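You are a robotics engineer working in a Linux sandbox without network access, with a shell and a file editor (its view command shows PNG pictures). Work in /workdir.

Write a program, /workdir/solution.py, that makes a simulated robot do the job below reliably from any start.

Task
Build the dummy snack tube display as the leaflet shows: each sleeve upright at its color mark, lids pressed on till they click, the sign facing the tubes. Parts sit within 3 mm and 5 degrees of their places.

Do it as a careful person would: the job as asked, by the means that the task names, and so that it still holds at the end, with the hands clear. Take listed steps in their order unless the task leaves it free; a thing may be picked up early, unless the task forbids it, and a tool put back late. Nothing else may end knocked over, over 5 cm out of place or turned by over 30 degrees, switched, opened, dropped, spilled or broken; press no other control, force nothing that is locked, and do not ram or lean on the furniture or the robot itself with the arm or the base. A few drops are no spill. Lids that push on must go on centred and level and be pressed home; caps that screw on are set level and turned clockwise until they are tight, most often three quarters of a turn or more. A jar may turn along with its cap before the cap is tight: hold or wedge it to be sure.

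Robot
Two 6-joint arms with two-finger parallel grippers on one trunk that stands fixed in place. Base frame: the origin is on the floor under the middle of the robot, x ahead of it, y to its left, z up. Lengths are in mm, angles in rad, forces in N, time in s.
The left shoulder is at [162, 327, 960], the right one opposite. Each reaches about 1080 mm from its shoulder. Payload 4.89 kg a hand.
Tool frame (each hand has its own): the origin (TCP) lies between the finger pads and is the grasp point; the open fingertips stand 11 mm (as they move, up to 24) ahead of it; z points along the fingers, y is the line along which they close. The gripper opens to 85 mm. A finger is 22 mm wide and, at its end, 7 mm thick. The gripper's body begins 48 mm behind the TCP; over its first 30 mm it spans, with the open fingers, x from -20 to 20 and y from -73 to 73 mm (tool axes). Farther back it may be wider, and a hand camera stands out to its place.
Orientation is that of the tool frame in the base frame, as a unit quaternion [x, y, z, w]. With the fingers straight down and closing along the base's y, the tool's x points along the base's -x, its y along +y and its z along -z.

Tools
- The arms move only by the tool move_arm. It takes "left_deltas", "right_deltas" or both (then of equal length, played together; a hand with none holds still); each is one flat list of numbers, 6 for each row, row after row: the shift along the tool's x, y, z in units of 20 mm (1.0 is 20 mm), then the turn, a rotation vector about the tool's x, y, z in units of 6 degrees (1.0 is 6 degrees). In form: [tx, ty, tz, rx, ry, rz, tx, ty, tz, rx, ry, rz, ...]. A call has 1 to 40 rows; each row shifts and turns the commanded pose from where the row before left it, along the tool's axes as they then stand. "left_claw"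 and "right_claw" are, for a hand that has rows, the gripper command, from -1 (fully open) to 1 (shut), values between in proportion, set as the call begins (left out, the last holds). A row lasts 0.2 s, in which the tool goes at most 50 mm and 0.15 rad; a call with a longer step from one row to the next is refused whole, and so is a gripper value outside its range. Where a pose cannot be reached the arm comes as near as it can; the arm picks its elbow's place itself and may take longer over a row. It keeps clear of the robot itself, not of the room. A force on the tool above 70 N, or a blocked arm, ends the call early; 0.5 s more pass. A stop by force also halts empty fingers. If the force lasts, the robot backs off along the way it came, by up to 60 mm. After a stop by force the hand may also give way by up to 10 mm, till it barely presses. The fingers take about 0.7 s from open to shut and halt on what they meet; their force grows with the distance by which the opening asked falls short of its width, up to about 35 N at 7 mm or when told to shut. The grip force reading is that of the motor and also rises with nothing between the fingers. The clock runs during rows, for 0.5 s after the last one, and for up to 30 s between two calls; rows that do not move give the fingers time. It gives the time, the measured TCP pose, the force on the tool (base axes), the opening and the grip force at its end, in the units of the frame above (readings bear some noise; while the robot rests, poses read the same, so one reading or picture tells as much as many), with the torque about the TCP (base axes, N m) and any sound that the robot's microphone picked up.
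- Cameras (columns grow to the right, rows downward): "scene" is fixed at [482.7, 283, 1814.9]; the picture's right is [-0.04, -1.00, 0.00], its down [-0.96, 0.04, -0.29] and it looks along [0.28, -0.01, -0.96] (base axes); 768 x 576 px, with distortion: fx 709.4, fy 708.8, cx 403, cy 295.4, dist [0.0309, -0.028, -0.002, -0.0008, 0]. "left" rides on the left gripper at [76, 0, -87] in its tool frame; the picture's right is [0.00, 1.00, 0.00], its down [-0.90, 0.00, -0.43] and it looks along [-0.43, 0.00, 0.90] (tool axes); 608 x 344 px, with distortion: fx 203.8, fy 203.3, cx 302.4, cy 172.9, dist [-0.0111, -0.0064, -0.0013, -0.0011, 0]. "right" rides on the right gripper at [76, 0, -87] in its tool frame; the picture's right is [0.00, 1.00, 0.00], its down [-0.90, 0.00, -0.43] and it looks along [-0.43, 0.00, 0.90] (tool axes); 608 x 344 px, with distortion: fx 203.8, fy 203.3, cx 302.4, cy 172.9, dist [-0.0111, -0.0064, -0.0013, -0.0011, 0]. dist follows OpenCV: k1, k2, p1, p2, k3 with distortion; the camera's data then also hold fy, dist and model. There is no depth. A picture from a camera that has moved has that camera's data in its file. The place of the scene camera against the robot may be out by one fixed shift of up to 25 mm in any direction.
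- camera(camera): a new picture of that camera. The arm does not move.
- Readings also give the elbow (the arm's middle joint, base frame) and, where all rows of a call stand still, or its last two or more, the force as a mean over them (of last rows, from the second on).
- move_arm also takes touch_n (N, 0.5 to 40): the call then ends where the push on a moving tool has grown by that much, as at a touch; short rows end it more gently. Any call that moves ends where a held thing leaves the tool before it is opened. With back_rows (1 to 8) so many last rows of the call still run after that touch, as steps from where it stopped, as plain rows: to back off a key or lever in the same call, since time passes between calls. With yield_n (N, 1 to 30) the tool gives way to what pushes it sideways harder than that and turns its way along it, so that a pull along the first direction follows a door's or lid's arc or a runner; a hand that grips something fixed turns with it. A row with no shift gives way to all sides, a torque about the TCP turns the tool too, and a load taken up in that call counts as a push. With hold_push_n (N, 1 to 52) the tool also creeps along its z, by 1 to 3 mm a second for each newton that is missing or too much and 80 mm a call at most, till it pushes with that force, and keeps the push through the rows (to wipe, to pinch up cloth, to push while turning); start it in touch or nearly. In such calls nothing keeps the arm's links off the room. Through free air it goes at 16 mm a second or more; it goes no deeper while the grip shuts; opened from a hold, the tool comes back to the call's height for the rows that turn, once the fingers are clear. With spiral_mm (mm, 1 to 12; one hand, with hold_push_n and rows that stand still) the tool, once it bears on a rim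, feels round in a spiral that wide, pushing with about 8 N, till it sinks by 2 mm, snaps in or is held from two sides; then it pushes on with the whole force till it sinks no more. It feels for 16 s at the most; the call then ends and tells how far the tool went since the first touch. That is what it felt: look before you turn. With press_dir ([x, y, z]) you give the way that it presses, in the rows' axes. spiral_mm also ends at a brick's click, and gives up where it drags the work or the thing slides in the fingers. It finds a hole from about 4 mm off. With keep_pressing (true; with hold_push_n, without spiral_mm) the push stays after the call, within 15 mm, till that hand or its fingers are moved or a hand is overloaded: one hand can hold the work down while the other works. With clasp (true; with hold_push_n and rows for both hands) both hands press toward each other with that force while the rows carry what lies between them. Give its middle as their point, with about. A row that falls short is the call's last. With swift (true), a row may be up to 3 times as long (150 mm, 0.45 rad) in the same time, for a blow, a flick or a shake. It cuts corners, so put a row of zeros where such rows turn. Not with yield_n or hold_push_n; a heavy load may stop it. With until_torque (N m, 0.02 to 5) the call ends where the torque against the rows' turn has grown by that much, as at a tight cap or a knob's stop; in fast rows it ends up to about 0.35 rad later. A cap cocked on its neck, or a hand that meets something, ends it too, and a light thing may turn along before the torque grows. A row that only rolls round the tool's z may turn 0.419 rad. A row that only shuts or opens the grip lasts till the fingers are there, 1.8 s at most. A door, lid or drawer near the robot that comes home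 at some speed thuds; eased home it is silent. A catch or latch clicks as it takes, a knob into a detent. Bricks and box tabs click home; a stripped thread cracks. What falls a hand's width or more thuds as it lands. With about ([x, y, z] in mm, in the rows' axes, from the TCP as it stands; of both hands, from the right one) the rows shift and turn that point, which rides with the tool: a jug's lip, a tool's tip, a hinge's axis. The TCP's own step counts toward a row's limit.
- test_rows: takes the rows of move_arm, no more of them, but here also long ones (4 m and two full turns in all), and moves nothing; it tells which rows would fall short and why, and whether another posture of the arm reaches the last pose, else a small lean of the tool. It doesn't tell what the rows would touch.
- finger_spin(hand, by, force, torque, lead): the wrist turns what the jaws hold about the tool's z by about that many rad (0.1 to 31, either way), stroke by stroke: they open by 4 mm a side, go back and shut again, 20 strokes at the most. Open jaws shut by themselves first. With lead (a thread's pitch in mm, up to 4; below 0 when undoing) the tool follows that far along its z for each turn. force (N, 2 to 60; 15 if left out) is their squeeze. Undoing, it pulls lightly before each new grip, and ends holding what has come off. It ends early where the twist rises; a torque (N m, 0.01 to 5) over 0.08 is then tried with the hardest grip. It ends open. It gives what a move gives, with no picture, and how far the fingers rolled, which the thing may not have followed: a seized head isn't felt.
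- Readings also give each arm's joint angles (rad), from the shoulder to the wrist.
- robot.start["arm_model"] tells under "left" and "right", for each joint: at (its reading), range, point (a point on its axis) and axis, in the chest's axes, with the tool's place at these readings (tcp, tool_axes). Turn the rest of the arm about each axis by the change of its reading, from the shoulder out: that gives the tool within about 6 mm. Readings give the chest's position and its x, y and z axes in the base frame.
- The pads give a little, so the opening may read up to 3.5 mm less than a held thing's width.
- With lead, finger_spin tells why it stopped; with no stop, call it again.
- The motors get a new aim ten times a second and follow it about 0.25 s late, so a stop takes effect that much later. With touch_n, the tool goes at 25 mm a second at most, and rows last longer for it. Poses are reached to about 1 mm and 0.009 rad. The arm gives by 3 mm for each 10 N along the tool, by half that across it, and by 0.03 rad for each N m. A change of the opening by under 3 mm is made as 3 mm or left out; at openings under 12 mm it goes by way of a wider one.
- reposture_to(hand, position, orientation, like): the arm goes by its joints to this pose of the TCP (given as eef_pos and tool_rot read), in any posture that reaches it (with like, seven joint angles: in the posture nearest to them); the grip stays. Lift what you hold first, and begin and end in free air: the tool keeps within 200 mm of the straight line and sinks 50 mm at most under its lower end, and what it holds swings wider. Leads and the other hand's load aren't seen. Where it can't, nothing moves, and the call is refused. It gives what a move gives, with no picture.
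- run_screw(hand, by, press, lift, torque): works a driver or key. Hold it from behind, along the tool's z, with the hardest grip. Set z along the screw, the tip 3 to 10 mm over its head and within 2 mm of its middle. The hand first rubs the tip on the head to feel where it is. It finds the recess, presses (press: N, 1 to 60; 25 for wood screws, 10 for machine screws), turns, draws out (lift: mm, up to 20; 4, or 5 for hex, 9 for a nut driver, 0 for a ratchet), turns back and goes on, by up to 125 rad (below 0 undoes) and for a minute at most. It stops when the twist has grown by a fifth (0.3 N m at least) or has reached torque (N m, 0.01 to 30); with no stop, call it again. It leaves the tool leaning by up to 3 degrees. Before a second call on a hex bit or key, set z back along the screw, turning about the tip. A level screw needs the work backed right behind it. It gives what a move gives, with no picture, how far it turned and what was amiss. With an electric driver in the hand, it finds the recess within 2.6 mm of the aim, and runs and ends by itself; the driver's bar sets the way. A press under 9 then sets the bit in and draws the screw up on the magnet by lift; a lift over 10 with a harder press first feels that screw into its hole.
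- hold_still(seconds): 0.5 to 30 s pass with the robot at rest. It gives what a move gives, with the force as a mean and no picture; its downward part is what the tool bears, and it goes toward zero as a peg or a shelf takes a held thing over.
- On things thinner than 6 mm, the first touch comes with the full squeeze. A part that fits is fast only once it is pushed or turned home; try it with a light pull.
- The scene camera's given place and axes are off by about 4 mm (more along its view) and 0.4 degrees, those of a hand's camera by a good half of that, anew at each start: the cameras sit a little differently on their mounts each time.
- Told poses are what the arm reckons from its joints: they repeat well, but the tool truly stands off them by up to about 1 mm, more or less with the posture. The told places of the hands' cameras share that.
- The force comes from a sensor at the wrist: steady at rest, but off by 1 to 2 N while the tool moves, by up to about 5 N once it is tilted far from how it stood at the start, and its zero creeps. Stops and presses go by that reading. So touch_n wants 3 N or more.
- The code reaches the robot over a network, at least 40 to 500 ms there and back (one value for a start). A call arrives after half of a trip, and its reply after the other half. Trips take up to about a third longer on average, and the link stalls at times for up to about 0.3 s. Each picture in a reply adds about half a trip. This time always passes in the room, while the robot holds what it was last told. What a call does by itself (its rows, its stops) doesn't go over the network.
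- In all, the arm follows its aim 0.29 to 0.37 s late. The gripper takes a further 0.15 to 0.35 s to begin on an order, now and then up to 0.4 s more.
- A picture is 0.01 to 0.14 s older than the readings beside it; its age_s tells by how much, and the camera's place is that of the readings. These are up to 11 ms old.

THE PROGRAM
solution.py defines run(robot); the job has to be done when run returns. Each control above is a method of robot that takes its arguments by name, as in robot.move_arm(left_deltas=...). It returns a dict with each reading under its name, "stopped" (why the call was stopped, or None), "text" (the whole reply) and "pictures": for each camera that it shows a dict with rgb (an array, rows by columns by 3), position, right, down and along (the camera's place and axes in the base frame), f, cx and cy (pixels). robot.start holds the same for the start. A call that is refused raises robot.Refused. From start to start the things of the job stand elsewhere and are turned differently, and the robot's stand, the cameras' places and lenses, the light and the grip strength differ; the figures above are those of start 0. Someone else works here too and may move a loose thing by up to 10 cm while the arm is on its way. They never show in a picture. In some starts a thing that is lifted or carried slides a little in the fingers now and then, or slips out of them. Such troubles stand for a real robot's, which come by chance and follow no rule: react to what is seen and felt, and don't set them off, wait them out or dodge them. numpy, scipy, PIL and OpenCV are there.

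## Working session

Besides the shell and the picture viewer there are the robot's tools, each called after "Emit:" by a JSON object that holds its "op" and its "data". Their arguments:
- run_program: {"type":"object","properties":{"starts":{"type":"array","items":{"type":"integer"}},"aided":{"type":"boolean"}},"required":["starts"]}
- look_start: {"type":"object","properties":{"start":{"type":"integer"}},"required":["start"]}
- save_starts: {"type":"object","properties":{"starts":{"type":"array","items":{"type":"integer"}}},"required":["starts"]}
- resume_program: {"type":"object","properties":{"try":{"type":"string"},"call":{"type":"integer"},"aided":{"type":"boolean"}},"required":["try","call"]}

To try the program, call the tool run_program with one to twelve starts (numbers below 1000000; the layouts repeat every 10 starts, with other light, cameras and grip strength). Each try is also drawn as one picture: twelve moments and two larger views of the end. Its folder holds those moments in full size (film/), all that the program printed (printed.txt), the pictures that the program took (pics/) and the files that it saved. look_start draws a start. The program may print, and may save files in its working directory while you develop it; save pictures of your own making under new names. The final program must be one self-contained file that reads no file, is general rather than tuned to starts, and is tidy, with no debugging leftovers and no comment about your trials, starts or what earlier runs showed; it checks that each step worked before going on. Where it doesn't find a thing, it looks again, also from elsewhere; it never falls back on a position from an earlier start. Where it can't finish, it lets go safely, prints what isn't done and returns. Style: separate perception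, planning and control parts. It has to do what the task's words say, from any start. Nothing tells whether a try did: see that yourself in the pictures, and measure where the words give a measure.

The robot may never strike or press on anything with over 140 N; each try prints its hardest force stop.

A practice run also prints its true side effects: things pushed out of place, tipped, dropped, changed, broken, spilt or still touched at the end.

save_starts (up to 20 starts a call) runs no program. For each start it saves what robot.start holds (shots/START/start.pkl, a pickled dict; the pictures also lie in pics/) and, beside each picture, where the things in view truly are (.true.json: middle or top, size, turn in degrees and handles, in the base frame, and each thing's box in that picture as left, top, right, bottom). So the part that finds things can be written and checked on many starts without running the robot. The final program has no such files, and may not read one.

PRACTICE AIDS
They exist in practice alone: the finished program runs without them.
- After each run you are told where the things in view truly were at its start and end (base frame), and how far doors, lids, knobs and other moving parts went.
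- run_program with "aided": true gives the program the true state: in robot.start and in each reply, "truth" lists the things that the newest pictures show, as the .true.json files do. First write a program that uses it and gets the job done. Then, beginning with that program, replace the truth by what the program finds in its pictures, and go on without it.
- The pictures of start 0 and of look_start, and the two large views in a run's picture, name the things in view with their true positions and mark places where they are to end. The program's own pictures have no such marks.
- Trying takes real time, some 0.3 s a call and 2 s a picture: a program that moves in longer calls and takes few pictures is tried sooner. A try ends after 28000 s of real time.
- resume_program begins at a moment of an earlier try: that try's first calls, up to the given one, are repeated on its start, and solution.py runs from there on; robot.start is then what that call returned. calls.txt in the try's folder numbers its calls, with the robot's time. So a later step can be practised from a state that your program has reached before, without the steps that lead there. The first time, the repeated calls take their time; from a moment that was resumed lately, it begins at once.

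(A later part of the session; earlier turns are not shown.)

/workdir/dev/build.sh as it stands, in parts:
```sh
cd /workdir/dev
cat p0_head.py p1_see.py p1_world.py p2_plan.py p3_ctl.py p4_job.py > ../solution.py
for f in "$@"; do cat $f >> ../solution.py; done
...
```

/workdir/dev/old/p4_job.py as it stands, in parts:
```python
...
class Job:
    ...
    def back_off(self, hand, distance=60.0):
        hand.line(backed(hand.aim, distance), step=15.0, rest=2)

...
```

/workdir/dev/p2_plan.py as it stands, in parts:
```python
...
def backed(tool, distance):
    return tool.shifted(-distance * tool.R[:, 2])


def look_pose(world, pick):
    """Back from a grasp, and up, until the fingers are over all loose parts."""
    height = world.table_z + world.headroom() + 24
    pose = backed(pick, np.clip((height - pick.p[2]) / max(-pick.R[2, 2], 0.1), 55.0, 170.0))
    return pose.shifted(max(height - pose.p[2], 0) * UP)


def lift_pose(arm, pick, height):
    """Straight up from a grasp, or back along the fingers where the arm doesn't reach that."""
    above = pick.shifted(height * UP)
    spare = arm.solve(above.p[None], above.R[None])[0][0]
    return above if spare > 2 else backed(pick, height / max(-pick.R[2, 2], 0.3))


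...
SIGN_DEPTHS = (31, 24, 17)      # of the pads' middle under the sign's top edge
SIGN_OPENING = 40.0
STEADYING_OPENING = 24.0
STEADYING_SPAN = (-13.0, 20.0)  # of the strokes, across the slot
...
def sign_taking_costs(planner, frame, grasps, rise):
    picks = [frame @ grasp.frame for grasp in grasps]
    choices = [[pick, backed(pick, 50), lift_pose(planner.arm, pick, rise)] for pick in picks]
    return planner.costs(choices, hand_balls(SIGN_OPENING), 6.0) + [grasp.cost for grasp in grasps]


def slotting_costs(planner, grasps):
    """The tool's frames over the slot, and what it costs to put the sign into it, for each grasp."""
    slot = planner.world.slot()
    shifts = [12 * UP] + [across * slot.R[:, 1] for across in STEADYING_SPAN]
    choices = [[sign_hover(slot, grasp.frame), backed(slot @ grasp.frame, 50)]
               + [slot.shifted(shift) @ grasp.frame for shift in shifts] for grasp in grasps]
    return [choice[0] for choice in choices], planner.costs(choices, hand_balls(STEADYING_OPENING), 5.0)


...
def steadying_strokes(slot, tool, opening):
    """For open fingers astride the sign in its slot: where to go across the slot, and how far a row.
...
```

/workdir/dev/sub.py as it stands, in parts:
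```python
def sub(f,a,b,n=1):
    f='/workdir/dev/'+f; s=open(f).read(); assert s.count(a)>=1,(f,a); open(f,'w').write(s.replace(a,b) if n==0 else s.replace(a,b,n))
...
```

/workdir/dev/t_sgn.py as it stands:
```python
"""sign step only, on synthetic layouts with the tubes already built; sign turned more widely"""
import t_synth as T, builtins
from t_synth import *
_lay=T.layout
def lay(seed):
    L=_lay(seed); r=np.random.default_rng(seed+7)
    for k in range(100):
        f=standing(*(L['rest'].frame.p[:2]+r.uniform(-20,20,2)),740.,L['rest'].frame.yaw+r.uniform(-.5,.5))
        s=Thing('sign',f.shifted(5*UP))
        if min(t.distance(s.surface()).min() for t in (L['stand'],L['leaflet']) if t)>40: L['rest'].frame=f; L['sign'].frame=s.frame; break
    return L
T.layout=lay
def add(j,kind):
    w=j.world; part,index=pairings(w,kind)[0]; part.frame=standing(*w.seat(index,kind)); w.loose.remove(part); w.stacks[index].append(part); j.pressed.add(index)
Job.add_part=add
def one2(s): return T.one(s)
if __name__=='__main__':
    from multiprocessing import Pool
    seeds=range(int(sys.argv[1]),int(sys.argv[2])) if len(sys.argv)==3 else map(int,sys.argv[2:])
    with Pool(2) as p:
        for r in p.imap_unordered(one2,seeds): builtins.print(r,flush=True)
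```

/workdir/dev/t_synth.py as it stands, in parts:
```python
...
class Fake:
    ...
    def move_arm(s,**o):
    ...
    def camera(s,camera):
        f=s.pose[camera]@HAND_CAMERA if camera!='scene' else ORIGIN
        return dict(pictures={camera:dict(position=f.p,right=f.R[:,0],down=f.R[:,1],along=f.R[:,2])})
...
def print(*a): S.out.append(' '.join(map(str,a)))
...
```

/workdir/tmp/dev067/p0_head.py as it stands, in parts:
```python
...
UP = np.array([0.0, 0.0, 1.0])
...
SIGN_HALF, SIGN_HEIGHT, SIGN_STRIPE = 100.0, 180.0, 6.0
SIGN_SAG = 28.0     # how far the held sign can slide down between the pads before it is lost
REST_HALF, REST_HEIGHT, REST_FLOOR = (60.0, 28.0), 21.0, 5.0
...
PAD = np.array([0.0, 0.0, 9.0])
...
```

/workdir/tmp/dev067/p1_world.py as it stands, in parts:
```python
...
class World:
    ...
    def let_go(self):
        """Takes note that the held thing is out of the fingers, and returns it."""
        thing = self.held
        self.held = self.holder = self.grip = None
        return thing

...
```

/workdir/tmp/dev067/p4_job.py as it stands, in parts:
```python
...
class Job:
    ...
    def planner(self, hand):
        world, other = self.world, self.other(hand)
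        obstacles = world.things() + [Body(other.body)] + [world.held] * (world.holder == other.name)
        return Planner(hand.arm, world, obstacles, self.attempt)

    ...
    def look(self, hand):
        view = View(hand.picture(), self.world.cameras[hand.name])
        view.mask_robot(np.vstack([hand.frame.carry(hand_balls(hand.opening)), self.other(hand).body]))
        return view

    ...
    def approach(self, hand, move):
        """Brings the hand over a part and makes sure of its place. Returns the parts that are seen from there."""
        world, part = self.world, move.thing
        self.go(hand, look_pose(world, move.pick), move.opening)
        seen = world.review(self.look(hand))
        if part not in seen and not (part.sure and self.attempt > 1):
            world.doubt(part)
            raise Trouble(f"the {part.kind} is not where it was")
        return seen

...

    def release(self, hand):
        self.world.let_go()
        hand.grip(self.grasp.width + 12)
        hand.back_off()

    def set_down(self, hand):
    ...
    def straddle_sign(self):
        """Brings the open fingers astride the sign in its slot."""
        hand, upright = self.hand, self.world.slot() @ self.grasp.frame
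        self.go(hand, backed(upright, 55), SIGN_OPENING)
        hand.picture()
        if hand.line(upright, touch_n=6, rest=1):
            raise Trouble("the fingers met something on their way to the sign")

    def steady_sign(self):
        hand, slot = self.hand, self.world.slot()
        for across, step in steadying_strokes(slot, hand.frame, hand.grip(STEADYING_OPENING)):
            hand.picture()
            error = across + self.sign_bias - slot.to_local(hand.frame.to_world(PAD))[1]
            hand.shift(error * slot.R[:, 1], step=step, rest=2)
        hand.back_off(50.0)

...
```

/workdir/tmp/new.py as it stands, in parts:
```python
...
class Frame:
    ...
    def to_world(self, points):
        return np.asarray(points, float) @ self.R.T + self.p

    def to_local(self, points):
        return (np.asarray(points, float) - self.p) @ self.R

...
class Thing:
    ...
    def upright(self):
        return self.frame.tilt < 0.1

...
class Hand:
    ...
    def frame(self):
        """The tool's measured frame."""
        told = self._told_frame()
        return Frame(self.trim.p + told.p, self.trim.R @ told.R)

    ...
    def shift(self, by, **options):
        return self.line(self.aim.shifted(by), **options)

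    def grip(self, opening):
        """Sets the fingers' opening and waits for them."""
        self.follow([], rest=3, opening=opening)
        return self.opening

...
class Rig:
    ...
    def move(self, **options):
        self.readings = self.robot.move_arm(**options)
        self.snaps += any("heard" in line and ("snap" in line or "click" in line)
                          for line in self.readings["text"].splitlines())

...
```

Emit:
{"op": "resume_program", "data": {"try": "066_start127", "call": 277, "aided": true}}

```text
start 127: the program ran to its end; ended at 580 s after 9 calls; force stops 0; side effects: tubes sign is still touched; picture: runs/070_start127/film.png
truly, at the start (base frame, mm): display stand middle [849.0, -453.0, 751.0], turned -98.0 degrees; ballast weight middle [751.0, -673.0, 754.0], turned 38.0 degrees; wooden core middle [608.0, -425.0, 781.0], turned 50.0 degrees; green sleeve middle [1053.0, -161.0, 783.0], turned 81.0 degrees; ballast weight middle [709.0, -306.0, 754.0], turned -92.0 degrees; wooden core middle [789.0, -208.0, 781.0], turned 12.0 degrees; pink sleeve middle [938.0, -234.0, 783.0], turned -98.0 degrees; ballast weight middle [475.0, -781.0, 754.0], turned -132.0 degrees; wooden core middle [1079.0, -256.0, 781.0], turned 105.0 degrees; blue sleeve middle [890.0, -134.0, 783.0], turned -68.0 degrees; display sign middle [510.0, -690.0, 835.0], turned 137.0 degrees; tube lid middle [542.0, -522.0, 747.0], turned -70.0 degrees; tube lid middle [632.0, -603.0, 747.0], turned 138.0 degrees; tube lid middle [786.0, -767.0, 747.0], turned 162.0 degrees; sign rest middle [512.0, -687.0, 750.0], turned -133.0 degrees
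truly, at the end (base frame, mm): display stand middle [849.0, -453.0, 751.0], turned -98.0 degrees; ballast weight middle [824.0, -538.0, 772.0], turned 38.0 degrees; green sleeve middle [848.0, -366.0, 810.0], turned 130.0 degrees; ballast weight middle [836.0, -452.0, 772.0], turned -92.0 degrees; pink sleeve middle [835.0, -452.0, 810.0], turned -98.0 degrees; ballast weight middle [848.0, -365.0, 772.0], turned -131.0 degrees; blue sleeve middle [823.0, -537.0, 810.0], turned -71.0 degrees; display sign middle [509.0, -491.0, 965.0], turned 137.0 degrees; tube lid middle [823.0, -537.0, 848.0], turned -71.0 degrees; tube lid middle [835.0, -452.0, 848.0], turned 138.0 degrees; tube lid middle [848.0, -366.0, 848.0], turned 172.0 degrees; sign rest middle [512.0, -688.0, 750.0], turned -133.0 degrees
{'time_s': 567.5, 'right_eef_pos': [560.3, -739.5, 916.5], 'right_width': 40.0, 'right_gripper_force': 0.0, 'stopped': None} [([510.0, -690.0, 835.0], 137.0, 2)]
{'time_s': 569.0, 'right_eef_pos': [560.3, -739.5, 916.4], 'right_width': 40.0, 'right_gripper_force': 0.0, 'stopped': None} [([510.0, -690.0, 835.0], 137.0, 2)]
{'time_s': 571.1, 'right_eef_pos': [560.3, -739.4, 916.4], 'right_width': 2.8, 'right_gripper_force': 25.3, 'stopped': None} [([510.0, -690.0, 835.0], 137.0, 2)]
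{'stopped': None} [([510.0, -690.0, 835.0], 137.0, 2)]
{'time_s': 573.9, 'right_eef_pos': [560.0, -739.4, 984.7], 'right_width': 2.8, 'right_gripper_force': 24.9, 'stopped': None} [([509.0, -690.0, 904.0], 137.0, 2)]
{'stopped': None} [([509.0, -690.0, 904.0], 137.0, 2)]
{'time_s': 575.3, 'right_eef_pos': [560.0, -739.3, 984.5], 'right_width': 2.8, 'right_gripper_force': 24.4, 'stopped': None} [([509.0, -689.0, 904.0], 137.0, 2)]
{'time_s': 576.6, 'right_eef_pos': [560.0, -740.0, 1045.2], 'right_width': 2.8, 'right_gripper_force': 25.3, 'stopped': None} [([509.0, -690.0, 964.0], 137.0, 2)]
{'time_s': 579.7, 'right_eef_pos': [559.9, -540.4, 1045.7], 'right_width': 2.8, 'right_gripper_force': 24.5, 'stopped': None} [([509.0, -491.0, 965.0], 137.0, 2)]
{'stopped': None} [([509.0, -491.0, 965.0], 137.0, 2)]
```

```bash
cd /workdir; cat > solution.py <<'E'
import numpy as np, time
from scipy.spatial.transform import Rotation
def show(r):
    print({k: r.get(k) for k in ('time_s','right_eef_pos','right_width','right_gripper_force','stopped') if k in r},
          [(t['centre'], t.get('yaw'), t.get('tilt')) for t in r.get('truth', []) if 'display sign' in t['name']])
def run(robot):
    r = robot.start; R = Rotation.from_quat(r['right_tool_rot']).as_matrix(); show(r)
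    def go(d, n, rest=0, **k):
        row = list(R.T @ np.array(d, float) / n / 20) + [0, 0, 0]
        return robot.move_arm(right_deltas=[float(v) for v in row * n + [0] * 6 * rest], **k)
    show(go([0, 0, -15], 1, 5, right_claw=1.0))
    show(robot.camera(camera='right'))
    time.sleep(0.6)
    show(go([0, 0, 53], 8))
    show(robot.camera(camera='right'))
    show(go([0, 0, 60], 3))
    show(go([0, 200, 0], 10, 2))
    show(robot.camera(camera='right'))
E
cd dev; sed -i 's/^SIGN_SAG = 28.0 /SIGN_SAG = 38.0 /' p0_head.py; grep -n "^SIGN_SAG" p*.py; head -12 t_synth.py | cut -c1-200
```

```text
p0_head.py:34:SIGN_SAG = 38.0     # how far the held sign can slide down between the pads before it is lost
"""python3 t_synth.py A B : runs the real Job with ideal kinematics + stub perception on synthetic layouts"""
import os; os.environ['OMP_NUM_THREADS']='1'; os.environ['OPENBLAS_NUM_THREADS']='1'
from lib import *
import time,types,builtins,traceback
for _f in ('p3_ctl','p4_job'): exec(compile(open(f'/workdir/dev/{_f}.py').read(),_f,'exec'),globals())
def _base(n):
    for k in range(1,6):
        w=step_state(f'041_start6{n}',k)['world']
        if w.is_complete(): break
    assert w.is_complete() and not any(w.stacks),n
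    return w
BASE=[_base(n) for n in range(10)]
```

Emit:
{"op": "resume_program", "data": {"try": "066_start127", "call": 277, "aided": true}}

```text
start 127: the program ran to its end; ended at 577 s after 7 calls; force stops 0; side effects: tubes sign is still touched; picture: runs/071_start127/film.png
truly, at the start (base frame, mm): display stand middle [849.0, -453.0, 751.0], turned -98.0 degrees; ballast weight middle [751.0, -673.0, 754.0], turned 38.0 degrees; wooden core middle [608.0, -425.0, 781.0], turned 50.0 degrees; green sleeve middle [1053.0, -161.0, 783.0], turned 81.0 degrees; ballast weight middle [709.0, -306.0, 754.0], turned -92.0 degrees; wooden core middle [789.0, -208.0, 781.0], turned 12.0 degrees; pink sleeve middle [938.0, -234.0, 783.0], turned -98.0 degrees; ballast weight middle [475.0, -781.0, 754.0], turned -132.0 degrees; wooden core middle [1079.0, -256.0, 781.0], turned 105.0 degrees; blue sleeve middle [890.0, -134.0, 783.0], turned -68.0 degrees; display sign middle [510.0, -690.0, 835.0], turned 137.0 degrees; tube lid middle [542.0, -522.0, 747.0], turned -70.0 degrees; tube lid middle [632.0, -603.0, 747.0], turned 138.0 degrees; tube lid middle [786.0, -767.0, 747.0], turned 162.0 degrees; sign rest middle [512.0, -687.0, 750.0], turned -133.0 degrees
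truly, at the end (base frame, mm): display stand middle [849.0, -453.0, 751.0], turned -98.0 degrees; ballast weight middle [824.0, -538.0, 772.0], turned 38.0 degrees; green sleeve middle [848.0, -366.0, 810.0], turned 130.0 degrees; ballast weight middle [836.0, -452.0, 772.0], turned -92.0 degrees; pink sleeve middle [835.0, -452.0, 810.0], turned -98.0 degrees; ballast weight middle [848.0, -365.0, 772.0], turned -131.0 degrees; blue sleeve middle [823.0, -537.0, 810.0], turned -71.0 degrees; display sign middle [509.0, -491.0, 949.0], turned 137.0 degrees; tube lid middle [823.0, -537.0, 848.0], turned -71.0 degrees; tube lid middle [835.0, -452.0, 848.0], turned 138.0 degrees; tube lid middle [848.0, -366.0, 848.0], turned 172.0 degrees; sign rest middle [512.0, -688.0, 750.0], turned -133.0 degrees
{'time_s': 567.5, 'right_eef_pos': [560.3, -739.5, 916.5], 'right_width': 40.0, 'right_gripper_force': 0.0, 'stopped': None} [([510.0, -690.0, 835.0], 137.0, 2)]
{'time_s': 569.4, 'right_eef_pos': [560.1, -739.2, 901.8], 'right_width': 2.8, 'right_gripper_force': 24.6, 'stopped': None} [([510.0, -690.0, 835.0], 137.0, 2)]
{'stopped': None} [([510.0, -690.0, 835.0], 137.0, 2)]
{'time_s': 572.4, 'right_eef_pos': [560.1, -739.4, 954.5], 'right_width': 2.8, 'right_gripper_force': 24.8, 'stopped': None} [([509.0, -690.0, 888.0], 137.0, 2)]
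{'stopped': None} [([509.0, -690.0, 888.0], 137.0, 2)]
{'time_s': 573.8, 'right_eef_pos': [560.3, -739.7, 1014.0], 'right_width': 2.8, 'right_gripper_force': 24.6, 'stopped': None} [([509.0, -690.0, 948.0], 137.0, 2)]
{'time_s': 576.9, 'right_eef_pos': [559.0, -540.1, 1015.7], 'right_width': 2.8, 'right_gripper_force': 25.4, 'stopped': None} [([509.0, -491.0, 949.0], 137.0, 2)]
{'stopped': None} [([509.0, -491.0, 949.0], 137.0, 2)]
```

```bash
cd /workdir/dev; python3 - <<'E'
from sub import *
sub('p4_job.py','''        hand, slot = self.hand, self.world.slot()
        for across, step in steadying_strokes(slot, hand.frame, hand.grip(STEADYING_OPENING)):
''','''        """Opens the fingers, draws them up till only their pads are beside the sign, and sets it upright."""
        hand, slot = self.hand, self.world.slot()
        opening = hand.grip(STEADYING_OPENING)
        depth = SIGN_HEIGHT - slot.to_local(hand.frame.to_world(PAD))[2]
        hand.shift(max(depth - SIGN_DEPTHS[-1], 0) * UP, step=4.0, rest=1)
        for across, step in steadying_strokes(slot, hand.frame, opening):
''')
E
grep -n "def slot" -A5 p1_world.py; sh build.sh; python3 lint.py; diff ../solution.py cand_066.txt; (timeout 75 python3 t_sgn.py 0 12 2>&1 | cut -c1-200)
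```

```text
133:    def slot(self):
134-        """The frame of the sign once it is home."""
135-        return self.stand.frame @ Frame(np.array([0.0, SLOT_Y, STAND_HEIGHT - SLOT_DEPTH]))
136-
137-    def ground(self, step, near=None, within=750.0):
138-        """A grid of points on the table's plane, or on the stand where that is."""
long way 43
2978 lines; over 120: 0 max 120
34c34
< SIGN_SAG = 38.0     # how far the held sign can slide down between the pads before it is lost
---
> SIGN_SAG = 28.0     # how far the held sign can slide down between the pads before it is lost
1990d1989
< SIGN_DEPTHS = (31, 24, 17)      # of the pads' middle under the sign's top edge
1997c1996
<     """Grips of the top edge near one of its ends, each as deep as the hand allows, since the sign may slide."""
---
>     """Grips of the top edge near one of its ends."""
2000,2007c1999,2004
<         axes = tool_frame(np.zeros(3), 0.0 if end * facing > 0 else np.pi, math.radians(degrees)).R
<         for depth in SIGN_DEPTHS:
<             tool = Frame(np.array([end * offset, 0, SIGN_HEIGHT - depth]) - axes @ PAD, axes)
<             body = tool.carry(balls[balls[:, 2] < -55])
<             if (sign.distance(body[:, :3]) - body[:, 3]).min() > 8:
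<                 cost = 0.4 * abs(degrees) + 0.3 * abs(offset - 70) + 8 * (facing < 0) + SIGN_DEPTHS[0] - depth
<                 grasps.append(Grasp(tool, BOXES["sign"][1], BOXES["sign"][1], cost))
<                 break
---
>         tool = tool_frame(np.zeros(3), 0.0 if end * facing > 0 else np.pi, math.radians(degrees))
>         tool = tool.shifted(np.array([end * offset, 0, SIGN_HEIGHT - 17]) - tool.R @ PAD)
>         body = tool.carry(balls[balls[:, 2] < -55])
>         if (sign.distance(body[:, :3]) - body[:, 3]).min() > 8:
>             cost = 0.4 * abs(degrees) + 0.3 * abs(offset - 70) + 8 * (facing < 0)
>             grasps.append(Grasp(tool, BOXES["sign"][1], BOXES["sign"][1], cost))
2873d2869
<         """Opens the fingers, draws them up till only their pads are beside the sign, and sets it upright."""
2875,2878c2871
<         opening = hand.grip(STEADYING_OPENING)
<         depth = SIGN_HEIGHT - slot.to_local(hand.frame.to_world(PAD))[2]
<         hand.shift(max(depth - SIGN_DEPTHS[-1], 0) * UP, step=4.0, rest=1)
<         for across, step in steadying_strokes(slot, hand.frame, opening):
---
>         for across, step in steadying_strokes(slot, hand.frame, hand.grip(STEADYING_OPENING)):
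1 ok st767,364@-128 sg917,-131@171 l8 r3  2s 
0 ok st821,272@-165 sg780,-56@-119 l8 r3  2s 
2 ok st798,288@113 sg742,-123@-129 l8 r3  2s 
4 ok st841,332@174 sg885,-63@-115 l8 r3 handover  10s 
3 ok st814,422@108 sg823,-177@-132 l8 r3 handover  14s 
6 ok st815,301@-47 sg776,-60@-176 l8 r3  4s 
7 ok st860,-416@99 sg494,-713@174 r8 l3  3s 
5 ok st851,355@6 sg789,-148@170 l8 r3  10s 
9 ok st801,354@174 sg801,-123@-179 l8 r3  2s 
8 ok st735,-374@-65 sg486,-640@107 r8 l3  6s 
10 ok st850,267@118 sg804,-119@175 l8 r3  3s 
11 ok st733,323@37 sg819,-160@-156 l8 r3  11s 
```

```bash
cd /workdir; grep -n "^def look_pose" -A10 solution.py; grep -n "    def travel" -A32 solution.py; grep -n "    def way" -A42 solution.py
```

```text
1750:def look_pose(world, pick):
1751-    """Back from a grasp, and up, until the fingers are over all loose parts."""
1752-    height = world.table_z + world.headroom() + 24
1753-    pose = backed(pick, np.clip((height - pick.p[2]) / max(-pick.R[2, 2], 0.1), 55.0, 170.0))
1754-    return pose.shifted(max(height - pose.p[2], 0) * UP)
1755-
1756-
1757-def lift_pose(arm, pick, height):
1758-    """Straight up from a grasp, or back along the fingers where the arm doesn't reach that."""
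1759-    above = pick.shifted(height * UP)
1760-    spare = arm.solve(above.p[None], above.R[None])[0][0]
2315:    def travel(self, hand, goal, opening=None, margin=20.0):
2316-        """Takes a hand to a tool frame, over all loose parts. Tells whether there is a way."""
2317-        planner = self.planner(hand)
2318-        balls = np.vstack([hand_balls(width) for width in {hand.opening, hand.opening if opening is None else opening}])
2319-        way = planner.way(hand.aim, goal, balls, margin, self.world.headroom())
2320-        if way:
2321-            hand.follow(planner.frames_along(way, 38.0), rest=2, opening=opening)
2322-        return bool(way)
2323-
2324-    def go(self, hand, goal, opening):
2325-        """The same, if need be more closely past things, or by way of the hand's parking place."""
2326-        if self.travel(hand, goal, opening) or self.travel(hand, goal, opening, 9.0):
2327-            return
2328-        if not (self.travel(hand, hand.arm.parked(), min(opening, hand.opening), 9.0)
2329-                and self.travel(hand, goal, opening, 9.0)):
2330-            raise Trouble("there is no free way")
2331-
2332-    def park(self, hand, bearing=PARKING_BEARINGS[0]):
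2333-        goal = hand.arm.parked(bearing)
2334-        if np.linalg.norm(goal.p - hand.frame.p) > 20 and hand.name != self.world.holder:
2335-            self.go(hand, goal, 85.0)
2336-
2337-    def get_clear(self):
2338-        """After trouble, opens a hand that is down among the things and draws it back."""
2339-        for hand in self.rig.hands:
2340-            gap = self.planner(hand).rate([[hand.frame]], hand_balls(hand.opening))[1][0]
2341-            if gap < 15 and hand.name != self.world.holder:
2342-                hand.grip(min(hand.opening + 14, 85))
2343-                hand.back_off()
2344-        self.in_trouble = False
2345-
2346-    # ---- looking
2347-
1606:    def way(self, start, goal, balls, margin, floor, keep_low=False):
1607-        """Polar corners of a free way between two tool frames, or None.
1608-
1609-        The floor is the height over the table that the balls keep, or that each of them keeps. With keep_low
1610-        the way rather leads round things than over them, and stays over the table, so that a part that slips
1611-        out has not far to fall.
1612-        """
1613-        a, b = self.arm.to_polar(tool_pose(start)), self.arm.to_polar(tool_pose(goal))
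1614-        ends = np.array([start.p, goal.p])
1615-        floors = np.r_[np.broadcast_to(floor, len(balls)), np.full(len(LINK_RADII), np.max(floor))]
1616-        end_spare, end_gaps, end_heights = self.check(ends, np.array([start.R, goal.R]), balls)
1617-        end_heights = (end_heights - floors).min(1)
1618-
1619-        def free(poses):
1620-            places, axes = tool_frames(poses)
1621-            spare, gaps, heights = self.check(places, axes, balls)
1622-            away = np.linalg.norm(places[:, None] - ends, axis=-1)
1623-            return ((spare >= np.minimum(0, (end_spare - 0.5 + 0.1 * away).min(1)))
1624-                    & (gaps >= np.minimum(margin, (end_gaps - 1 + 0.2 * away).min(1)))
1625-                    & ((heights - floors).min(1) >= np.minimum(0, (end_heights - 1 + 0.5 * away).min(1))))
1626-
1627-        def passable(corners):
1628-            poses = self._sample(corners, 12.0)
1629-            return free(poses).all() and np.abs(np.diff(self.arm.solve(*tool_frames(poses))[1])).max() < 1
1630-
1631-        if not keep_low and passable([a, b]):
1632-            return [a, b]
1633-        lowest = (ends[:, 2] - end_heights).max() + 4
1634-        points = self._waypoints(a, b, lowest)
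1635-        points = np.vstack([a, b, points[free(self.arm.from_polar(points))]])
1636-
1637-        def lengths(some):
1638-            poses = self.arm.from_polar(some) * [1, 1, 1, 90, 120, 120]
1639-            dearness = np.ones(len(poses))
1640-            if keep_low:
1641-                outside = np.array([self.world.outside(pose) for pose in poses])
1642-                dearness += np.clip((poses[:, 2] - lowest) / 35, 0, 3) + np.clip(outside / 5, 0, 15)
1643-            return cdist(poses, poses) * (dearness[:, None] + dearness) / 2
1644-
1645-        short_legs = cheapest_route(points, lengths(points) ** 2 + 3000, passable)
1646-        if short_legs:
1647-            points = np.array([a, b] + short_legs[1:-1])
1648-            return cheapest_route(points, lengths(points) + 25, passable) or short_legs
```

```bash
cd /workdir/dev; python3 - <<'E'
from sub import *
sub('p2_plan.py','''SIGN_OPENING = 40.0
''','''SIGN_CLEAR = 70.0               # back from a grasp, to where the fingers are clear of the sign
SIGN_OPENING = 40.0
''')
sub('p2_plan.py','''def look_pose(world, pick):''','''def look_pose(world, pick, least=55.0):''')
sub('p2_plan.py','''0.1), 55.0, 170.0))''','''0.1), least, 170.0))''')
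sub('p2_plan.py','''[[pick, backed(pick, 50), lift_pose(planner.arm, pick, rise)] for pick in picks]''','''[[pick, backed(pick, SIGN_CLEAR - 5), lift_pose(planner.arm, pick, rise)] for pick in picks]''')
sub('p2_plan.py','''backed(slot @ grasp.frame, 50)]''','''backed(slot @ grasp.frame, SIGN_CLEAR - 5)]''')
sub('p4_job.py','''        self.go(hand, look_pose(world, move.pick), move.opening)
        view = self.look(hand)
        gone''','''        self.go(hand, look_pose(world, move.pick, SIGN_CLEAR), move.opening)
        view = self.look(hand)
        gone''')
sub('p4_job.py','''backed(upright, 55), SIGN_OPENING)''','''backed(upright, SIGN_CLEAR), SIGN_OPENING)''')
sub('p4_job.py','''    def release(self, hand):
        self.world.let_go()
        hand.grip(self.grasp.width + 12)
        hand.back_off()
''','''    def release(self, hand):
        thing = self.world.let_go()
        hand.grip(self.grasp.width + 12)
        hand.back_off(SIGN_CLEAR + 5 if thing.kind == "sign" else 60.0)
''')
E
grep -n "def let_go" -A8 p1_world.py; sh build.sh; python3 lint.py; (timeout 45 python3 t_sgn.py 0 10 2>&1 | cut -c1-200); cp ../solution.py cand_072.txt
```

```text
176:    def let_go(self):
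177-        """Takes note that the held thing is out of the fingers, and returns it."""
178-        thing = self.held
179-        self.held = self.holder = self.grip = None
180-        return thing
181-
182-    def doubt(self, thing):
183-        """Takes note that a thing may have been moved, or have fallen from where it was."""
184-        thing.sure, self.last_seen = False, thing.centre
long way 43
2979 lines; over 120: 0 max 120
1 ok st767,364@-128 sg917,-131@171 l8 r3  2s 
0 ok st821,272@-165 sg780,-56@-119 l8 r3  2s 
2 ok st798,288@113 sg742,-123@-129 l8 r3  2s 
4 ok st841,332@174 sg885,-63@-115 l8 r3 handover  8s 
3 ok st814,422@108 sg823,-177@-132 l8 r3 handover  12s 
6 ok st815,301@-47 sg776,-60@-176 l8 r3  4s 
7 ok st860,-416@99 sg494,-713@174 r8 l3  3s 
5 ok st851,355@6 sg789,-148@170 l8 r3  9s 
9 ok st801,354@174 sg801,-123@-179 l8 r3  2s 
8 ok st735,-374@-65 sg486,-640@107 r8 l3  6s 
```

Emit:
{"op": "run_program", "data": {"starts": [130,131,132,133,134,135,136,137,138,139], "aided": false}}

```text
start 130: the program ran to its end; ended at 680 s after 323 calls; force stops 0; side effects: none; picture: runs/072_start130/film.png
truly, at the start (base frame, mm): display stand middle [809.0, 293.0, 751.0], turned -88.0 degrees; ballast weight middle [704.0, 99.0, 754.0], turned -179.0 degrees; wooden core middle [752.0, 489.0, 781.0], turned -59.0 degrees; green sleeve middle [754.0, 579.0, 783.0], turned 65.0 degrees; ballast weight middle [944.0, 350.0, 754.0], turned -56.0 degrees; wooden core middle [664.0, 391.0, 781.0], turned 46.0 degrees; pink sleeve middle [843.0, 582.0, 783.0], turned 11.0 degrees; ballast weight middle [680.0, 253.0, 754.0], turned 141.0 degrees; wooden core middle [870.0, 480.0, 781.0], turned 95.0 degrees; blue sleeve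 middle [668.0, 620.0, 783.0], turned -111.0 degrees; display sign middle [830.0, -108.0, 835.0], turned -162.0 degrees; tube lid middle [673.0, -7.0, 747.0], turned 149.0 degrees; tube lid middle [857.0, 92.0, 747.0], turned 74.0 degrees; tube lid middle [975.0, 64.0, 747.0], turned 166.0 degrees; sign rest middle [829.0, -105.0, 750.0], turned -72.0 degrees
truly, at the end (base frame, mm): display stand middle [809.0, 293.0, 751.0], turned -88.0 degrees; ballast weight middle [799.0, 205.0, 772.0], turned -179.0 degrees; green sleeve middle [792.0, 379.0, 810.0], turned 35.0 degrees; ballast weight middle [792.0, 379.0, 772.0], turned -56.0 degrees; pink sleeve middle [795.0, 292.0, 810.0], turned -49.0 degrees; ballast weight middle [795.0, 292.0, 772.0], turned 141.0 degrees; blue sleeve middle [799.0, 205.0, 810.0], turned -112.0 degrees; display sign middle [854.0, 295.0, 836.0], turned -88.0 degrees; tube lid middle [792.0, 379.0, 848.0], turned 149.0 degrees; tube lid middle [795.0, 292.0, 848.0], turned 74.0 degrees; tube lid middle [799.0, 205.0, 848.0], turned 126.0 degrees
The display is built.

start 131: the program ran to its end; ended at 830 s after 371 calls; force stops 0; side effects: none; picture: runs/072_start131/film.png
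truly, at the start (base frame, mm): display stand middle [766.0, 323.0, 751.0], turned 139.0 degrees; ballast weight middle [652.0, 117.0, 754.0], turned -93.0 degrees; wooden core middle [744.0, 671.0, 781.0], turned 74.0 degrees; green sleeve middle [775.0, 570.0, 783.0], turned 13.0 degrees; ballast weight middle [967.0, 257.0, 754.0], turned 4.0 degrees; wooden core middle [856.0, 672.0, 781.0], turned 107.0 degrees; pink sleeve middle [954.0, 567.0, 783.0], turned 56.0 degrees; ballast weight middle [981.0, 132.0, 754.0], turned 146.0 degrees; wooden core middle [981.0, 396.0, 781.0], turned 44.0 degrees; blue sleeve middle [690.0, 515.0, 783.0], turned 151.0 degrees; display sign middle [877.0, -129.0, 835.0], turned -172.0 degrees; tube lid middle [745.0, -54.0, 747.0], turned 19.0 degrees; tube lid middle [800.0, 105.0, 747.0], turned -21.0 degrees; tube lid middle [882.0, 6.0, 747.0], turned -92.0 degrees
truly, at the end (base frame, mm): display stand middle [766.0, 323.0, 751.0], turned 139.0 degrees; ballast weight middle [840.0, 277.0, 772.0], turned -93.0 degrees; green sleeve middle [840.0, 278.0, 810.0], turned 12.0 degrees; ballast weight middle [775.0, 333.0, 772.0], turned 4.0 degrees; pink sleeve middle [775.0, 333.0, 810.0], turned 56.0 degrees; ballast weight middle [710.0, 390.0, 772.0], turned 147.0 degrees; blue sleeve middle [710.0, 391.0, 810.0], turned -149.0 degrees; display sign middle [737.0, 290.0, 836.0], turned 139.0 degrees; tube lid middle [710.0, 390.0, 848.0], turned 19.0 degrees; tube lid middle [775.0, 333.0, 848.0], turned -20.0 degrees; tube lid middle [840.0, 278.0, 848.0], turned -92.0 degrees
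The display is built.

start 132: the program ran to its end; ended at 862 s after 383 calls; force stops 0; side effects: none; picture: runs/072_start132/film.png
truly, at the start (base frame, mm): display stand middle [820.0, 306.0, 751.0], turned -90.0 degrees; ballast weight middle [956.0, 229.0, 754.0], turned 6.0 degrees; wooden core middle [711.0, 684.0, 781.0], turned 75.0 degrees; green sleeve middle [788.0, 551.0, 783.0], turned -105.0 degrees; ballast weight middle [670.0, 169.0, 754.0], turned -35.0 degrees; wooden core middle [972.0, 438.0, 781.0], turned -61.0 degrees; pink sleeve middle [967.0, 556.0, 783.0], turned -126.0 degrees; ballast weight middle [924.0, 116.0, 754.0], turned 13.0 degrees; wooden core middle [710.0, 444.0, 781.0], turned 36.0 degrees; blue sleeve middle [678.0, 566.0, 783.0], turned 159.0 degrees; display sign middle [772.0, -129.0, 835.0], turned -150.0 degrees; tube lid middle [667.0, -6.0, 747.0], turned 3.0 degrees; tube lid middle [771.0, 86.0, 747.0], turned -99.0 degrees; tube lid middle [933.0, -35.0, 747.0], turned 97.0 degrees; sign rest middle [771.0, -127.0, 750.0], turned -60.0 degrees
truly, at the end (base frame, mm): display stand middle [820.0, 306.0, 751.0], turned -90.0 degrees; ballast weight middle [807.0, 306.0, 772.0], turned 6.0 degrees; green sleeve middle [807.0, 393.0, 810.0], turned -125.0 degrees; ballast weight middle [807.0, 393.0, 772.0], turned -35.0 degrees; pink sleeve middle [806.0, 306.0, 810.0], turned -116.0 degrees; ballast weight middle [806.0, 219.0, 772.0], turned 13.0 degrees; blue sleeve middle [806.0, 220.0, 810.0], turned 159.0 degrees; display sign middle [865.0, 306.0, 836.0], turned -90.0 degrees; tube lid middle [806.0, 220.0, 848.0], turned 3.0 degrees; tube lid middle [806.0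, 306.0, 848.0], turned -99.0 degrees; tube lid middle [807.0, 393.0, 848.0], turned 93.0 degrees
adding a lid: the lid is no longer there
The display is built.

start 133: the program ran to its end; ended at 659 s after 333 calls; force stops 0; side effects: none; picture: runs/072_start133/film.png
truly, at the start (base frame, mm): display stand middle [851.0, 446.0, 751.0], turned -91.0 degrees; ballast weight middle [656.0, 307.0, 754.0], turned 160.0 degrees; wooden core middle [972.0, 466.0, 781.0], turned 116.0 degrees; green sleeve middle [710.0, 441.0, 783.0], turned 141.0 degrees; ballast weight middle [756.0, 173.0, 754.0], turned -173.0 degrees; wooden core middle [973.0, 265.0, 781.0], turned -42.0 degrees; pink sleeve middle [856.0, 688.0, 783.0], turned -175.0 degrees; ballast weight middle [909.0, 168.0, 754.0], turned 94.0 degrees; wooden core middle [986.0, 665.0, 781.0], turned -162.0 degrees; blue sleeve middle [690.0, 585.0, 783.0], turned -99.0 degrees; display sign middle [796.0, -123.0, 835.0], turned -146.0 degrees; tube lid middle [700.0, 14.0, 747.0], turned -34.0 degrees; tube lid middle [823.0, 87.0, 747.0], turned -166.0 degrees; tube lid middle [998.0, 71.0, 747.0], turned 53.0 degrees; mold panel middle [818.0, -479.0, 773.0], turned 0.0 degrees; mold panel middle [818.0, -443.0, 773.0], turned 0.0 degrees
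truly, at the end (base frame, mm): display stand middle [851.0, 446.0, 751.0], turned -91.0 degrees; ballast weight middle [837.0, 447.0, 772.0], turned 160.0 degrees; green sleeve middle [838.0, 533.0, 810.0], turned 161.0 degrees; ballast weight middle [838.0, 533.0, 772.0], turned -173.0 degrees; pink sleeve middle [838.0, 446.0, 810.0], turned -175.0 degrees; ballast weight middle [836.0, 359.0, 772.0], turned 94.0 degrees; blue sleeve middle [836.0, 359.0, 810.0], turned -99.0 degrees; display sign middle [896.0, 445.0, 836.0], turned -91.0 degrees; tube lid middle [838.0, 533.0, 848.0], turned -34.0 degrees; tube lid middle [838.0, 446.0, 848.0], turned -166.0 degrees; tube lid middle [836.0, 359.0, 848.0], turned -17.0 degrees
The display is built.

start 134: the program ran to its end; ended at 936 s after 353 calls; force stops 0; side effects: none; picture: runs/072_start134/film.png
truly, at the start (base frame, mm): display stand middle [848.0, 307.0, 751.0], turned -68.0 degrees; ballast weight middle [649.0, 112.0, 754.0], turned -71.0 degrees; wooden core middle [666.0, 577.0, 781.0], turned 133.0 degrees; green sleeve middle [863.0, 606.0, 783.0], turned 169.0 degrees; ballast weight middle [671.0, 280.0, 754.0], turned 72.0 degrees; wooden core middle [687.0, 427.0, 781.0], turned -167.0 degrees; pink sleeve middle [969.0, 566.0, 783.0], turned 15.0 degrees; ballast weight middle [992.0, 1.0, 754.0], turned -50.0 degrees; wooden core middle [884.0, 501.0, 781.0], turned 166.0 degrees; blue sleeve middle [694.0, 665.0, 783.0], turned -46.0 degrees; display sign middle [916.0, -116.0, 835.0], turned -150.0 degrees; tube lid middle [768.0, 102.0, 747.0], turned -73.0 degrees; tube lid middle [707.0, -15.0, 747.0], turned 174.0 degrees; tube lid middle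 [892.0, 9.0, 747.0], turned 164.0 degrees
truly, at the end (base frame, mm): display stand middle [848.0, 307.0, 751.0], turned -68.0 degrees; ballast weight middle [868.0, 221.0, 772.0], turned -71.0 degrees; green sleeve middle [801.0, 381.0, 810.0], turned 169.0 degrees; ballast weight middle [835.0, 301.0, 772.0], turned 72.0 degrees; pink sleeve middle [835.0, 302.0, 810.0], turned 5.0 degrees; ballast weight middle [801.0, 381.0, 772.0], turned -50.0 degrees; blue sleeve middle [868.0, 221.0, 810.0], turned -46.0 degrees; display sign middle [889.0, 323.0, 836.0], turned -68.0 degrees; tube lid middle [835.0, 302.0, 848.0], turned -73.0 degrees; tube lid middle [801.0, 381.0, 848.0], turned 174.0 degrees; tube lid middle [868.0, 221.0, 848.0], turned 164.0 degrees
The display is built.

start 135: the program ran to its end; ended at 730 s after 366 calls; force stops 0; side effects: none; picture: runs/072_start135/film.png
truly, at the start (base frame, mm): display stand middle [824.0, 327.0, 751.0], turned 148.0 degrees; ballast weight middle [671.0, 128.0, 754.0], turned -96.0 degrees; wooden core middle [762.0, 520.0, 781.0], turned 113.0 degrees; green sleeve middle [760.0, 611.0, 783.0], turned 25.0 degrees; ballast weight middle [800.0, 138.0, 754.0], turned -56.0 degrees; wooden core middle [990.0, 556.0, 781.0], turned -38.0 degrees; pink sleeve middle [869.0, 545.0, 783.0], turned -87.0 degrees; ballast weight middle [968.0, 114.0, 754.0], turned -166.0 degrees; wooden core middle [829.0, 688.0, 781.0], turned 178.0 degrees; blue sleeve middle [687.0, 717.0, 783.0], turned -11.0 degrees; display sign middle [825.0, -119.0, 835.0], turned -164.0 degrees; tube lid middle [700.0, -27.0, 747.0], turned -20.0 degrees; tube lid middle [864.0, 47.0, 747.0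], turned 97.0 degrees; tube lid middle [973.0, -12.0, 747.0], turned 40.0 degrees
truly, at the end (base frame, mm): display stand middle [824.0, 327.0, 751.0], turned 148.0 degrees; ballast weight middle [758.0, 385.0, 772.0], turned -97.0 degrees; green sleeve middle [905.0, 294.0, 810.0], turned 25.0 degrees; ballast weight middle [832.0, 340.0, 772.0], turned -56.0 degrees; pink sleeve middle [831.0, 339.0, 810.0], turned -87.0 degrees; ballast weight middle [905.0, 294.0, 772.0], turned -166.0 degrees; blue sleeve middle [758.0, 385.0, 810.0], turned -10.0 degrees; display sign middle [801.0, 289.0, 836.0], turned 148.0 degrees; tube lid middle [758.0, 385.0, 848.0], turned -20.0 degrees; tube lid middle [831.0, 339.0, 848.0], turned 98.0 degrees; tube lid middle [905.0, 294.0, 848.0], turned 40.0 degrees
The display is built.

start 136: the program ran to its end; ended at 668 s after 326 calls; force stops 0; side effects: none; picture: runs/072_start136/film.png
truly, at the start (base frame, mm): display stand middle [811.0, 315.0, 751.0], turned -96.0 degrees; ballast weight middle [741.0, 103.0, 754.0], turned 85.0 degrees; wooden core middle [688.0, 439.0, 781.0], turned 8.0 degrees; green sleeve middle [883.0, 671.0, 783.0], turned 86.0 degrees; ballast weight middle [668.0, 287.0, 754.0], turned -87.0 degrees; wooden core middle [787.0, 562.0, 781.0], turned -103.0 degrees; pink sleeve middle [869.0, 553.0, 783.0], turned 1.0 degrees; ballast weight middle [951.0, 268.0, 754.0], turned -89.0 degrees; wooden core middle [970.0, 517.0, 781.0], turned -147.0 degrees; blue sleeve middle [687.0, 550.0, 783.0], turned -56.0 degrees; display sign middle [775.0, -130.0, 835.0], turned 157.0 degrees; tube lid middle [678.0, -18.0, 747.0], turned 162.0 degrees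; tube lid middle [805.0, 21.0, 747.0], turned -95.0 degrees; tube lid middle [913.0, 104.0, 747.0], turned -164.0 degrees; mold panel middle [818.0, -479.0, 773.0], turned 0.0 degrees; mold panel middle [818.0, -443.0, 773.0], turned 0.0 degrees
truly, at the end (base frame, mm): display stand middle [811.0, 315.0, 751.0], turned -96.0 degrees; ballast weight middle [807.0, 402.0, 772.0], turned 84.0 degrees; green sleeve middle [807.0, 402.0, 810.0], turned 87.0 degrees; ballast weight middle [798.0, 316.0, 772.0], turned -87.0 degrees; pink sleeve middle [799.0, 316.0, 810.0], turned 1.0 degrees; ballast weight middle [789.0, 230.0, 772.0], turned -89.0 degrees; blue sleeve middle [789.0, 229.0, 810.0], turned -56.0 degrees; display sign middle [856.0, 310.0, 836.0], turned -96.0 degrees; tube lid middle [807.0, 402.0, 848.0], turned 172.0 degrees; tube lid middle [789.0, 229.0, 848.0], turned -95.0 degrees; tube lid middle [799.0, 316.0, 848.0], turned -165.0 degrees
The display is built.

start 137: the program ran to its end; ended at 833 s after 340 calls; force stops 0; side effects: none; picture: runs/072_start137/film.png
truly, at the start (base frame, mm): display stand middle [849.0, -453.0, 751.0], turned -98.0 degrees; ballast weight middle [751.0, -673.0, 754.0], turned 38.0 degrees; wooden core middle [608.0, -425.0, 781.0], turned 50.0 degrees; green sleeve middle [1053.0, -161.0, 783.0], turned 81.0 degrees; ballast weight middle [709.0, -306.0, 754.0], turned -92.0 degrees; wooden core middle [789.0, -208.0, 781.0], turned 12.0 degrees; pink sleeve middle [938.0, -234.0, 783.0], turned -98.0 degrees; ballast weight middle [475.0, -781.0, 754.0], turned -132.0 degrees; wooden core middle [1079.0, -256.0, 781.0], turned 105.0 degrees; blue sleeve middle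 [890.0, -134.0, 783.0], turned -68.0 degrees; display sign middle [510.0, -690.0, 835.0], turned 137.0 degrees; tube lid middle [542.0, -522.0, 747.0], turned -70.0 degrees; tube lid middle [632.0, -603.0, 747.0], turned 138.0 degrees; tube lid middle [786.0, -767.0, 747.0], turned 162.0 degrees; sign rest middle [512.0, -687.0, 750.0], turned -133.0 degrees
truly, at the end (base frame, mm): display stand middle [849.0, -453.0, 751.0], turned -98.0 degrees; ballast weight middle [823.0, -537.0, 772.0], turned 38.0 degrees; green sleeve middle [848.0, -366.0, 810.0], turned 131.0 degrees; ballast weight middle [836.0, -452.0, 772.0], turned -92.0 degrees; pink sleeve middle [835.0, -452.0, 810.0], turned -98.0 degrees; ballast weight middle [848.0, -365.0, 772.0], turned -132.0 degrees; blue sleeve middle [823.0, -537.0, 810.0], turned -68.0 degrees; display sign middle [893.0, -460.0, 836.0], turned -98.0 degrees; tube lid middle [823.0, -537.0, 848.0], turned -71.0 degrees; tube lid middle [835.0, -452.0, 848.0], turned 138.0 degrees; tube lid middle [848.0, -366.0, 848.0], turned 163.0 degrees; sign rest middle [512.0, -688.0, 750.0], turned -133.0 degrees; mold panel middle [316.0, -911.0, 773.0], turned -45.0 degrees
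The display is built.

start 138: the program ran to its end; ended at 1047 s after 447 calls; force stops 0; side effects: none; picture: runs/072_start138/film.png
truly, at the start (base frame, mm): display stand middle [752.0, -418.0, 751.0], turned -133.0 degrees; ballast weight middle [657.0, -275.0, 754.0], turned -65.0 degrees; wooden core middle [823.0, -139.0, 781.0], turned 82.0 degrees; green sleeve middle [900.0, -195.0, 783.0], turned -89.0 degrees; ballast weight middle [617.0, -358.0, 754.0], turned -62.0 degrees; wooden core middle [867.0, -456.0, 781.0], turned 143.0 degrees; pink sleeve middle [926.0, -300.0, 783.0], turned 150.0 degrees; ballast weight middle [684.0, -633.0, 754.0], turned -21.0 degrees; wooden core middle [995.0, -360.0, 781.0], turned -9.0 degrees; blue sleeve middle [1014.0, -103.0, 783.0], turned -94.0 degrees; display sign middle [447.0, -695.0, 835.0], turned 126.0 degrees; tube lid middle [468.0, -528.0, 747.0], turned 131.0 degrees; tube lid middle [530.0, -457.0, 747.0], turned 41.0 degrees; tube lid middle [592.0, -703.0, 747.0], turned -92.0 degrees; sign rest middle [449.0, -693.0, 750.0], turned -144.0 degrees
truly, at the end (base frame, mm): display stand middle [752.0, -418.0, 751.0], turned -133.0 degrees; ballast weight middle [801.0, -345.0, 772.0], turned -65.0 degrees; green sleeve middle [800.0, -345.0, 810.0], turned -88.0 degrees; ballast weight middle [742.0, -409.0, 772.0], turned -62.0 degrees; pink sleeve middle [741.0, -409.0, 810.0], turned 139.0 degrees; ballast weight middle [683.0, -472.0, 772.0], turned -22.0 degrees; blue sleeve middle [683.0, -471.0, 810.0], turned 122.0 degrees; display sign middle [785.0, -449.0, 836.0], turned -133.0 degrees; tube lid middle [683.0, -471.0, 848.0], turned 131.0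 degrees; tube lid middle [741.0, -409.0, 848.0], turned 41.0 degrees; tube lid middle [800.0, -345.0, 848.0], turned -85.0 degrees; sign rest middle [449.0, -693.0, 750.0], turned -144.0 degrees; mold panel middle [281.0, -876.0, 773.0], turned -45.0 degrees; mold panel middle [255.0, -902.0, 773.0], turned -45.0 degrees
adding a weight: the weight is no longer there
adding a core: stopped in row 7 (right hand): the held thing left the tool; the commanded pose is now the measured one
adding a sleeve: the sleeve is not seen in the fingers
putting a sleeve aside: stopped in row 12 (right hand): the held thing left the tool; the commanded pose is now the measured one
The display is built.

start 139: the program ran to its end; ended at 1187 s after 427 calls; force stops 0; side effects: none; picture: runs/072_start139/film.png
truly, at the start (base frame, mm): display stand middle [845.0, 324.0, 751.0], turned 18.0 degrees; ballast weight middle [762.0, 106.0, 754.0], turned 88.0 degrees; wooden core middle [651.0, 690.0, 781.0], turned 162.0 degrees; green sleeve middle [763.0, 606.0, 783.0], turned 9.0 degrees; ballast weight middle [939.0, 98.0, 754.0], turned -85.0 degrees; wooden core middle [892.0, 516.0, 781.0], turned -138.0 degrees; pink sleeve middle [914.0, 659.0, 783.0], turned -120.0 degrees; ballast weight middle [946.0, -82.0, 754.0], turned 174.0 degrees; wooden core middle [658.0, 464.0, 781.0], turned 4.0 degrees; blue sleeve middle [660.0, 543.0, 783.0], turned 143.0 degrees; display sign middle [768.0, -103.0, 835.0], turned -169.0 degrees; tube lid middle [649.0, -1.0, 747.0], turned -68.0 degrees; tube lid middle [778.0, 2.0, 747.0], turned 179.0 degrees; tube lid middle [923.0, -2.0, 747.0], turned 171.0 degrees; sign rest middle [767.0, -101.0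, 750.0], turned -79.0 degrees
truly, at the end (base frame, mm): display stand middle [845.0, 324.0, 751.0], turned 18.0 degrees; ballast weight middle [850.0, 310.0, 772.0], turned 89.0 degrees; green sleeve middle [767.0, 283.0, 810.0], turned 26.0 degrees; ballast weight middle [932.0, 338.0, 772.0], turned -75.0 degrees; pink sleeve middle [849.0, 310.0, 810.0], turned -113.0 degrees; ballast weight middle [768.0, 283.0, 772.0], turned 174.0 degrees; blue sleeve middle [932.0, 338.0, 810.0], turned 150.0 degrees; display sign middle [831.0, 366.0, 836.0], turned 18.0 degrees; tube lid middle [932.0, 338.0, 848.0], turned -74.0 degrees; tube lid middle [849.0, 310.0, 848.0], turned 169.0 degrees; tube lid middle [767.0, 283.0, 848.0], turned -179.0 degrees
adding a weight: stopped in row 5 (left hand): the held thing left the tool; the commanded pose is now the measured one
adding a core: stopped in row 11 (left hand): the held thing left the tool; the commanded pose is now the measured one
adding a sleeve: the sleeve has slid far in the fingers
adding a sleeve: stopped in row 12 (left hand): the held thing left the tool; the commanded pose is now the measured one
The display is built.
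```

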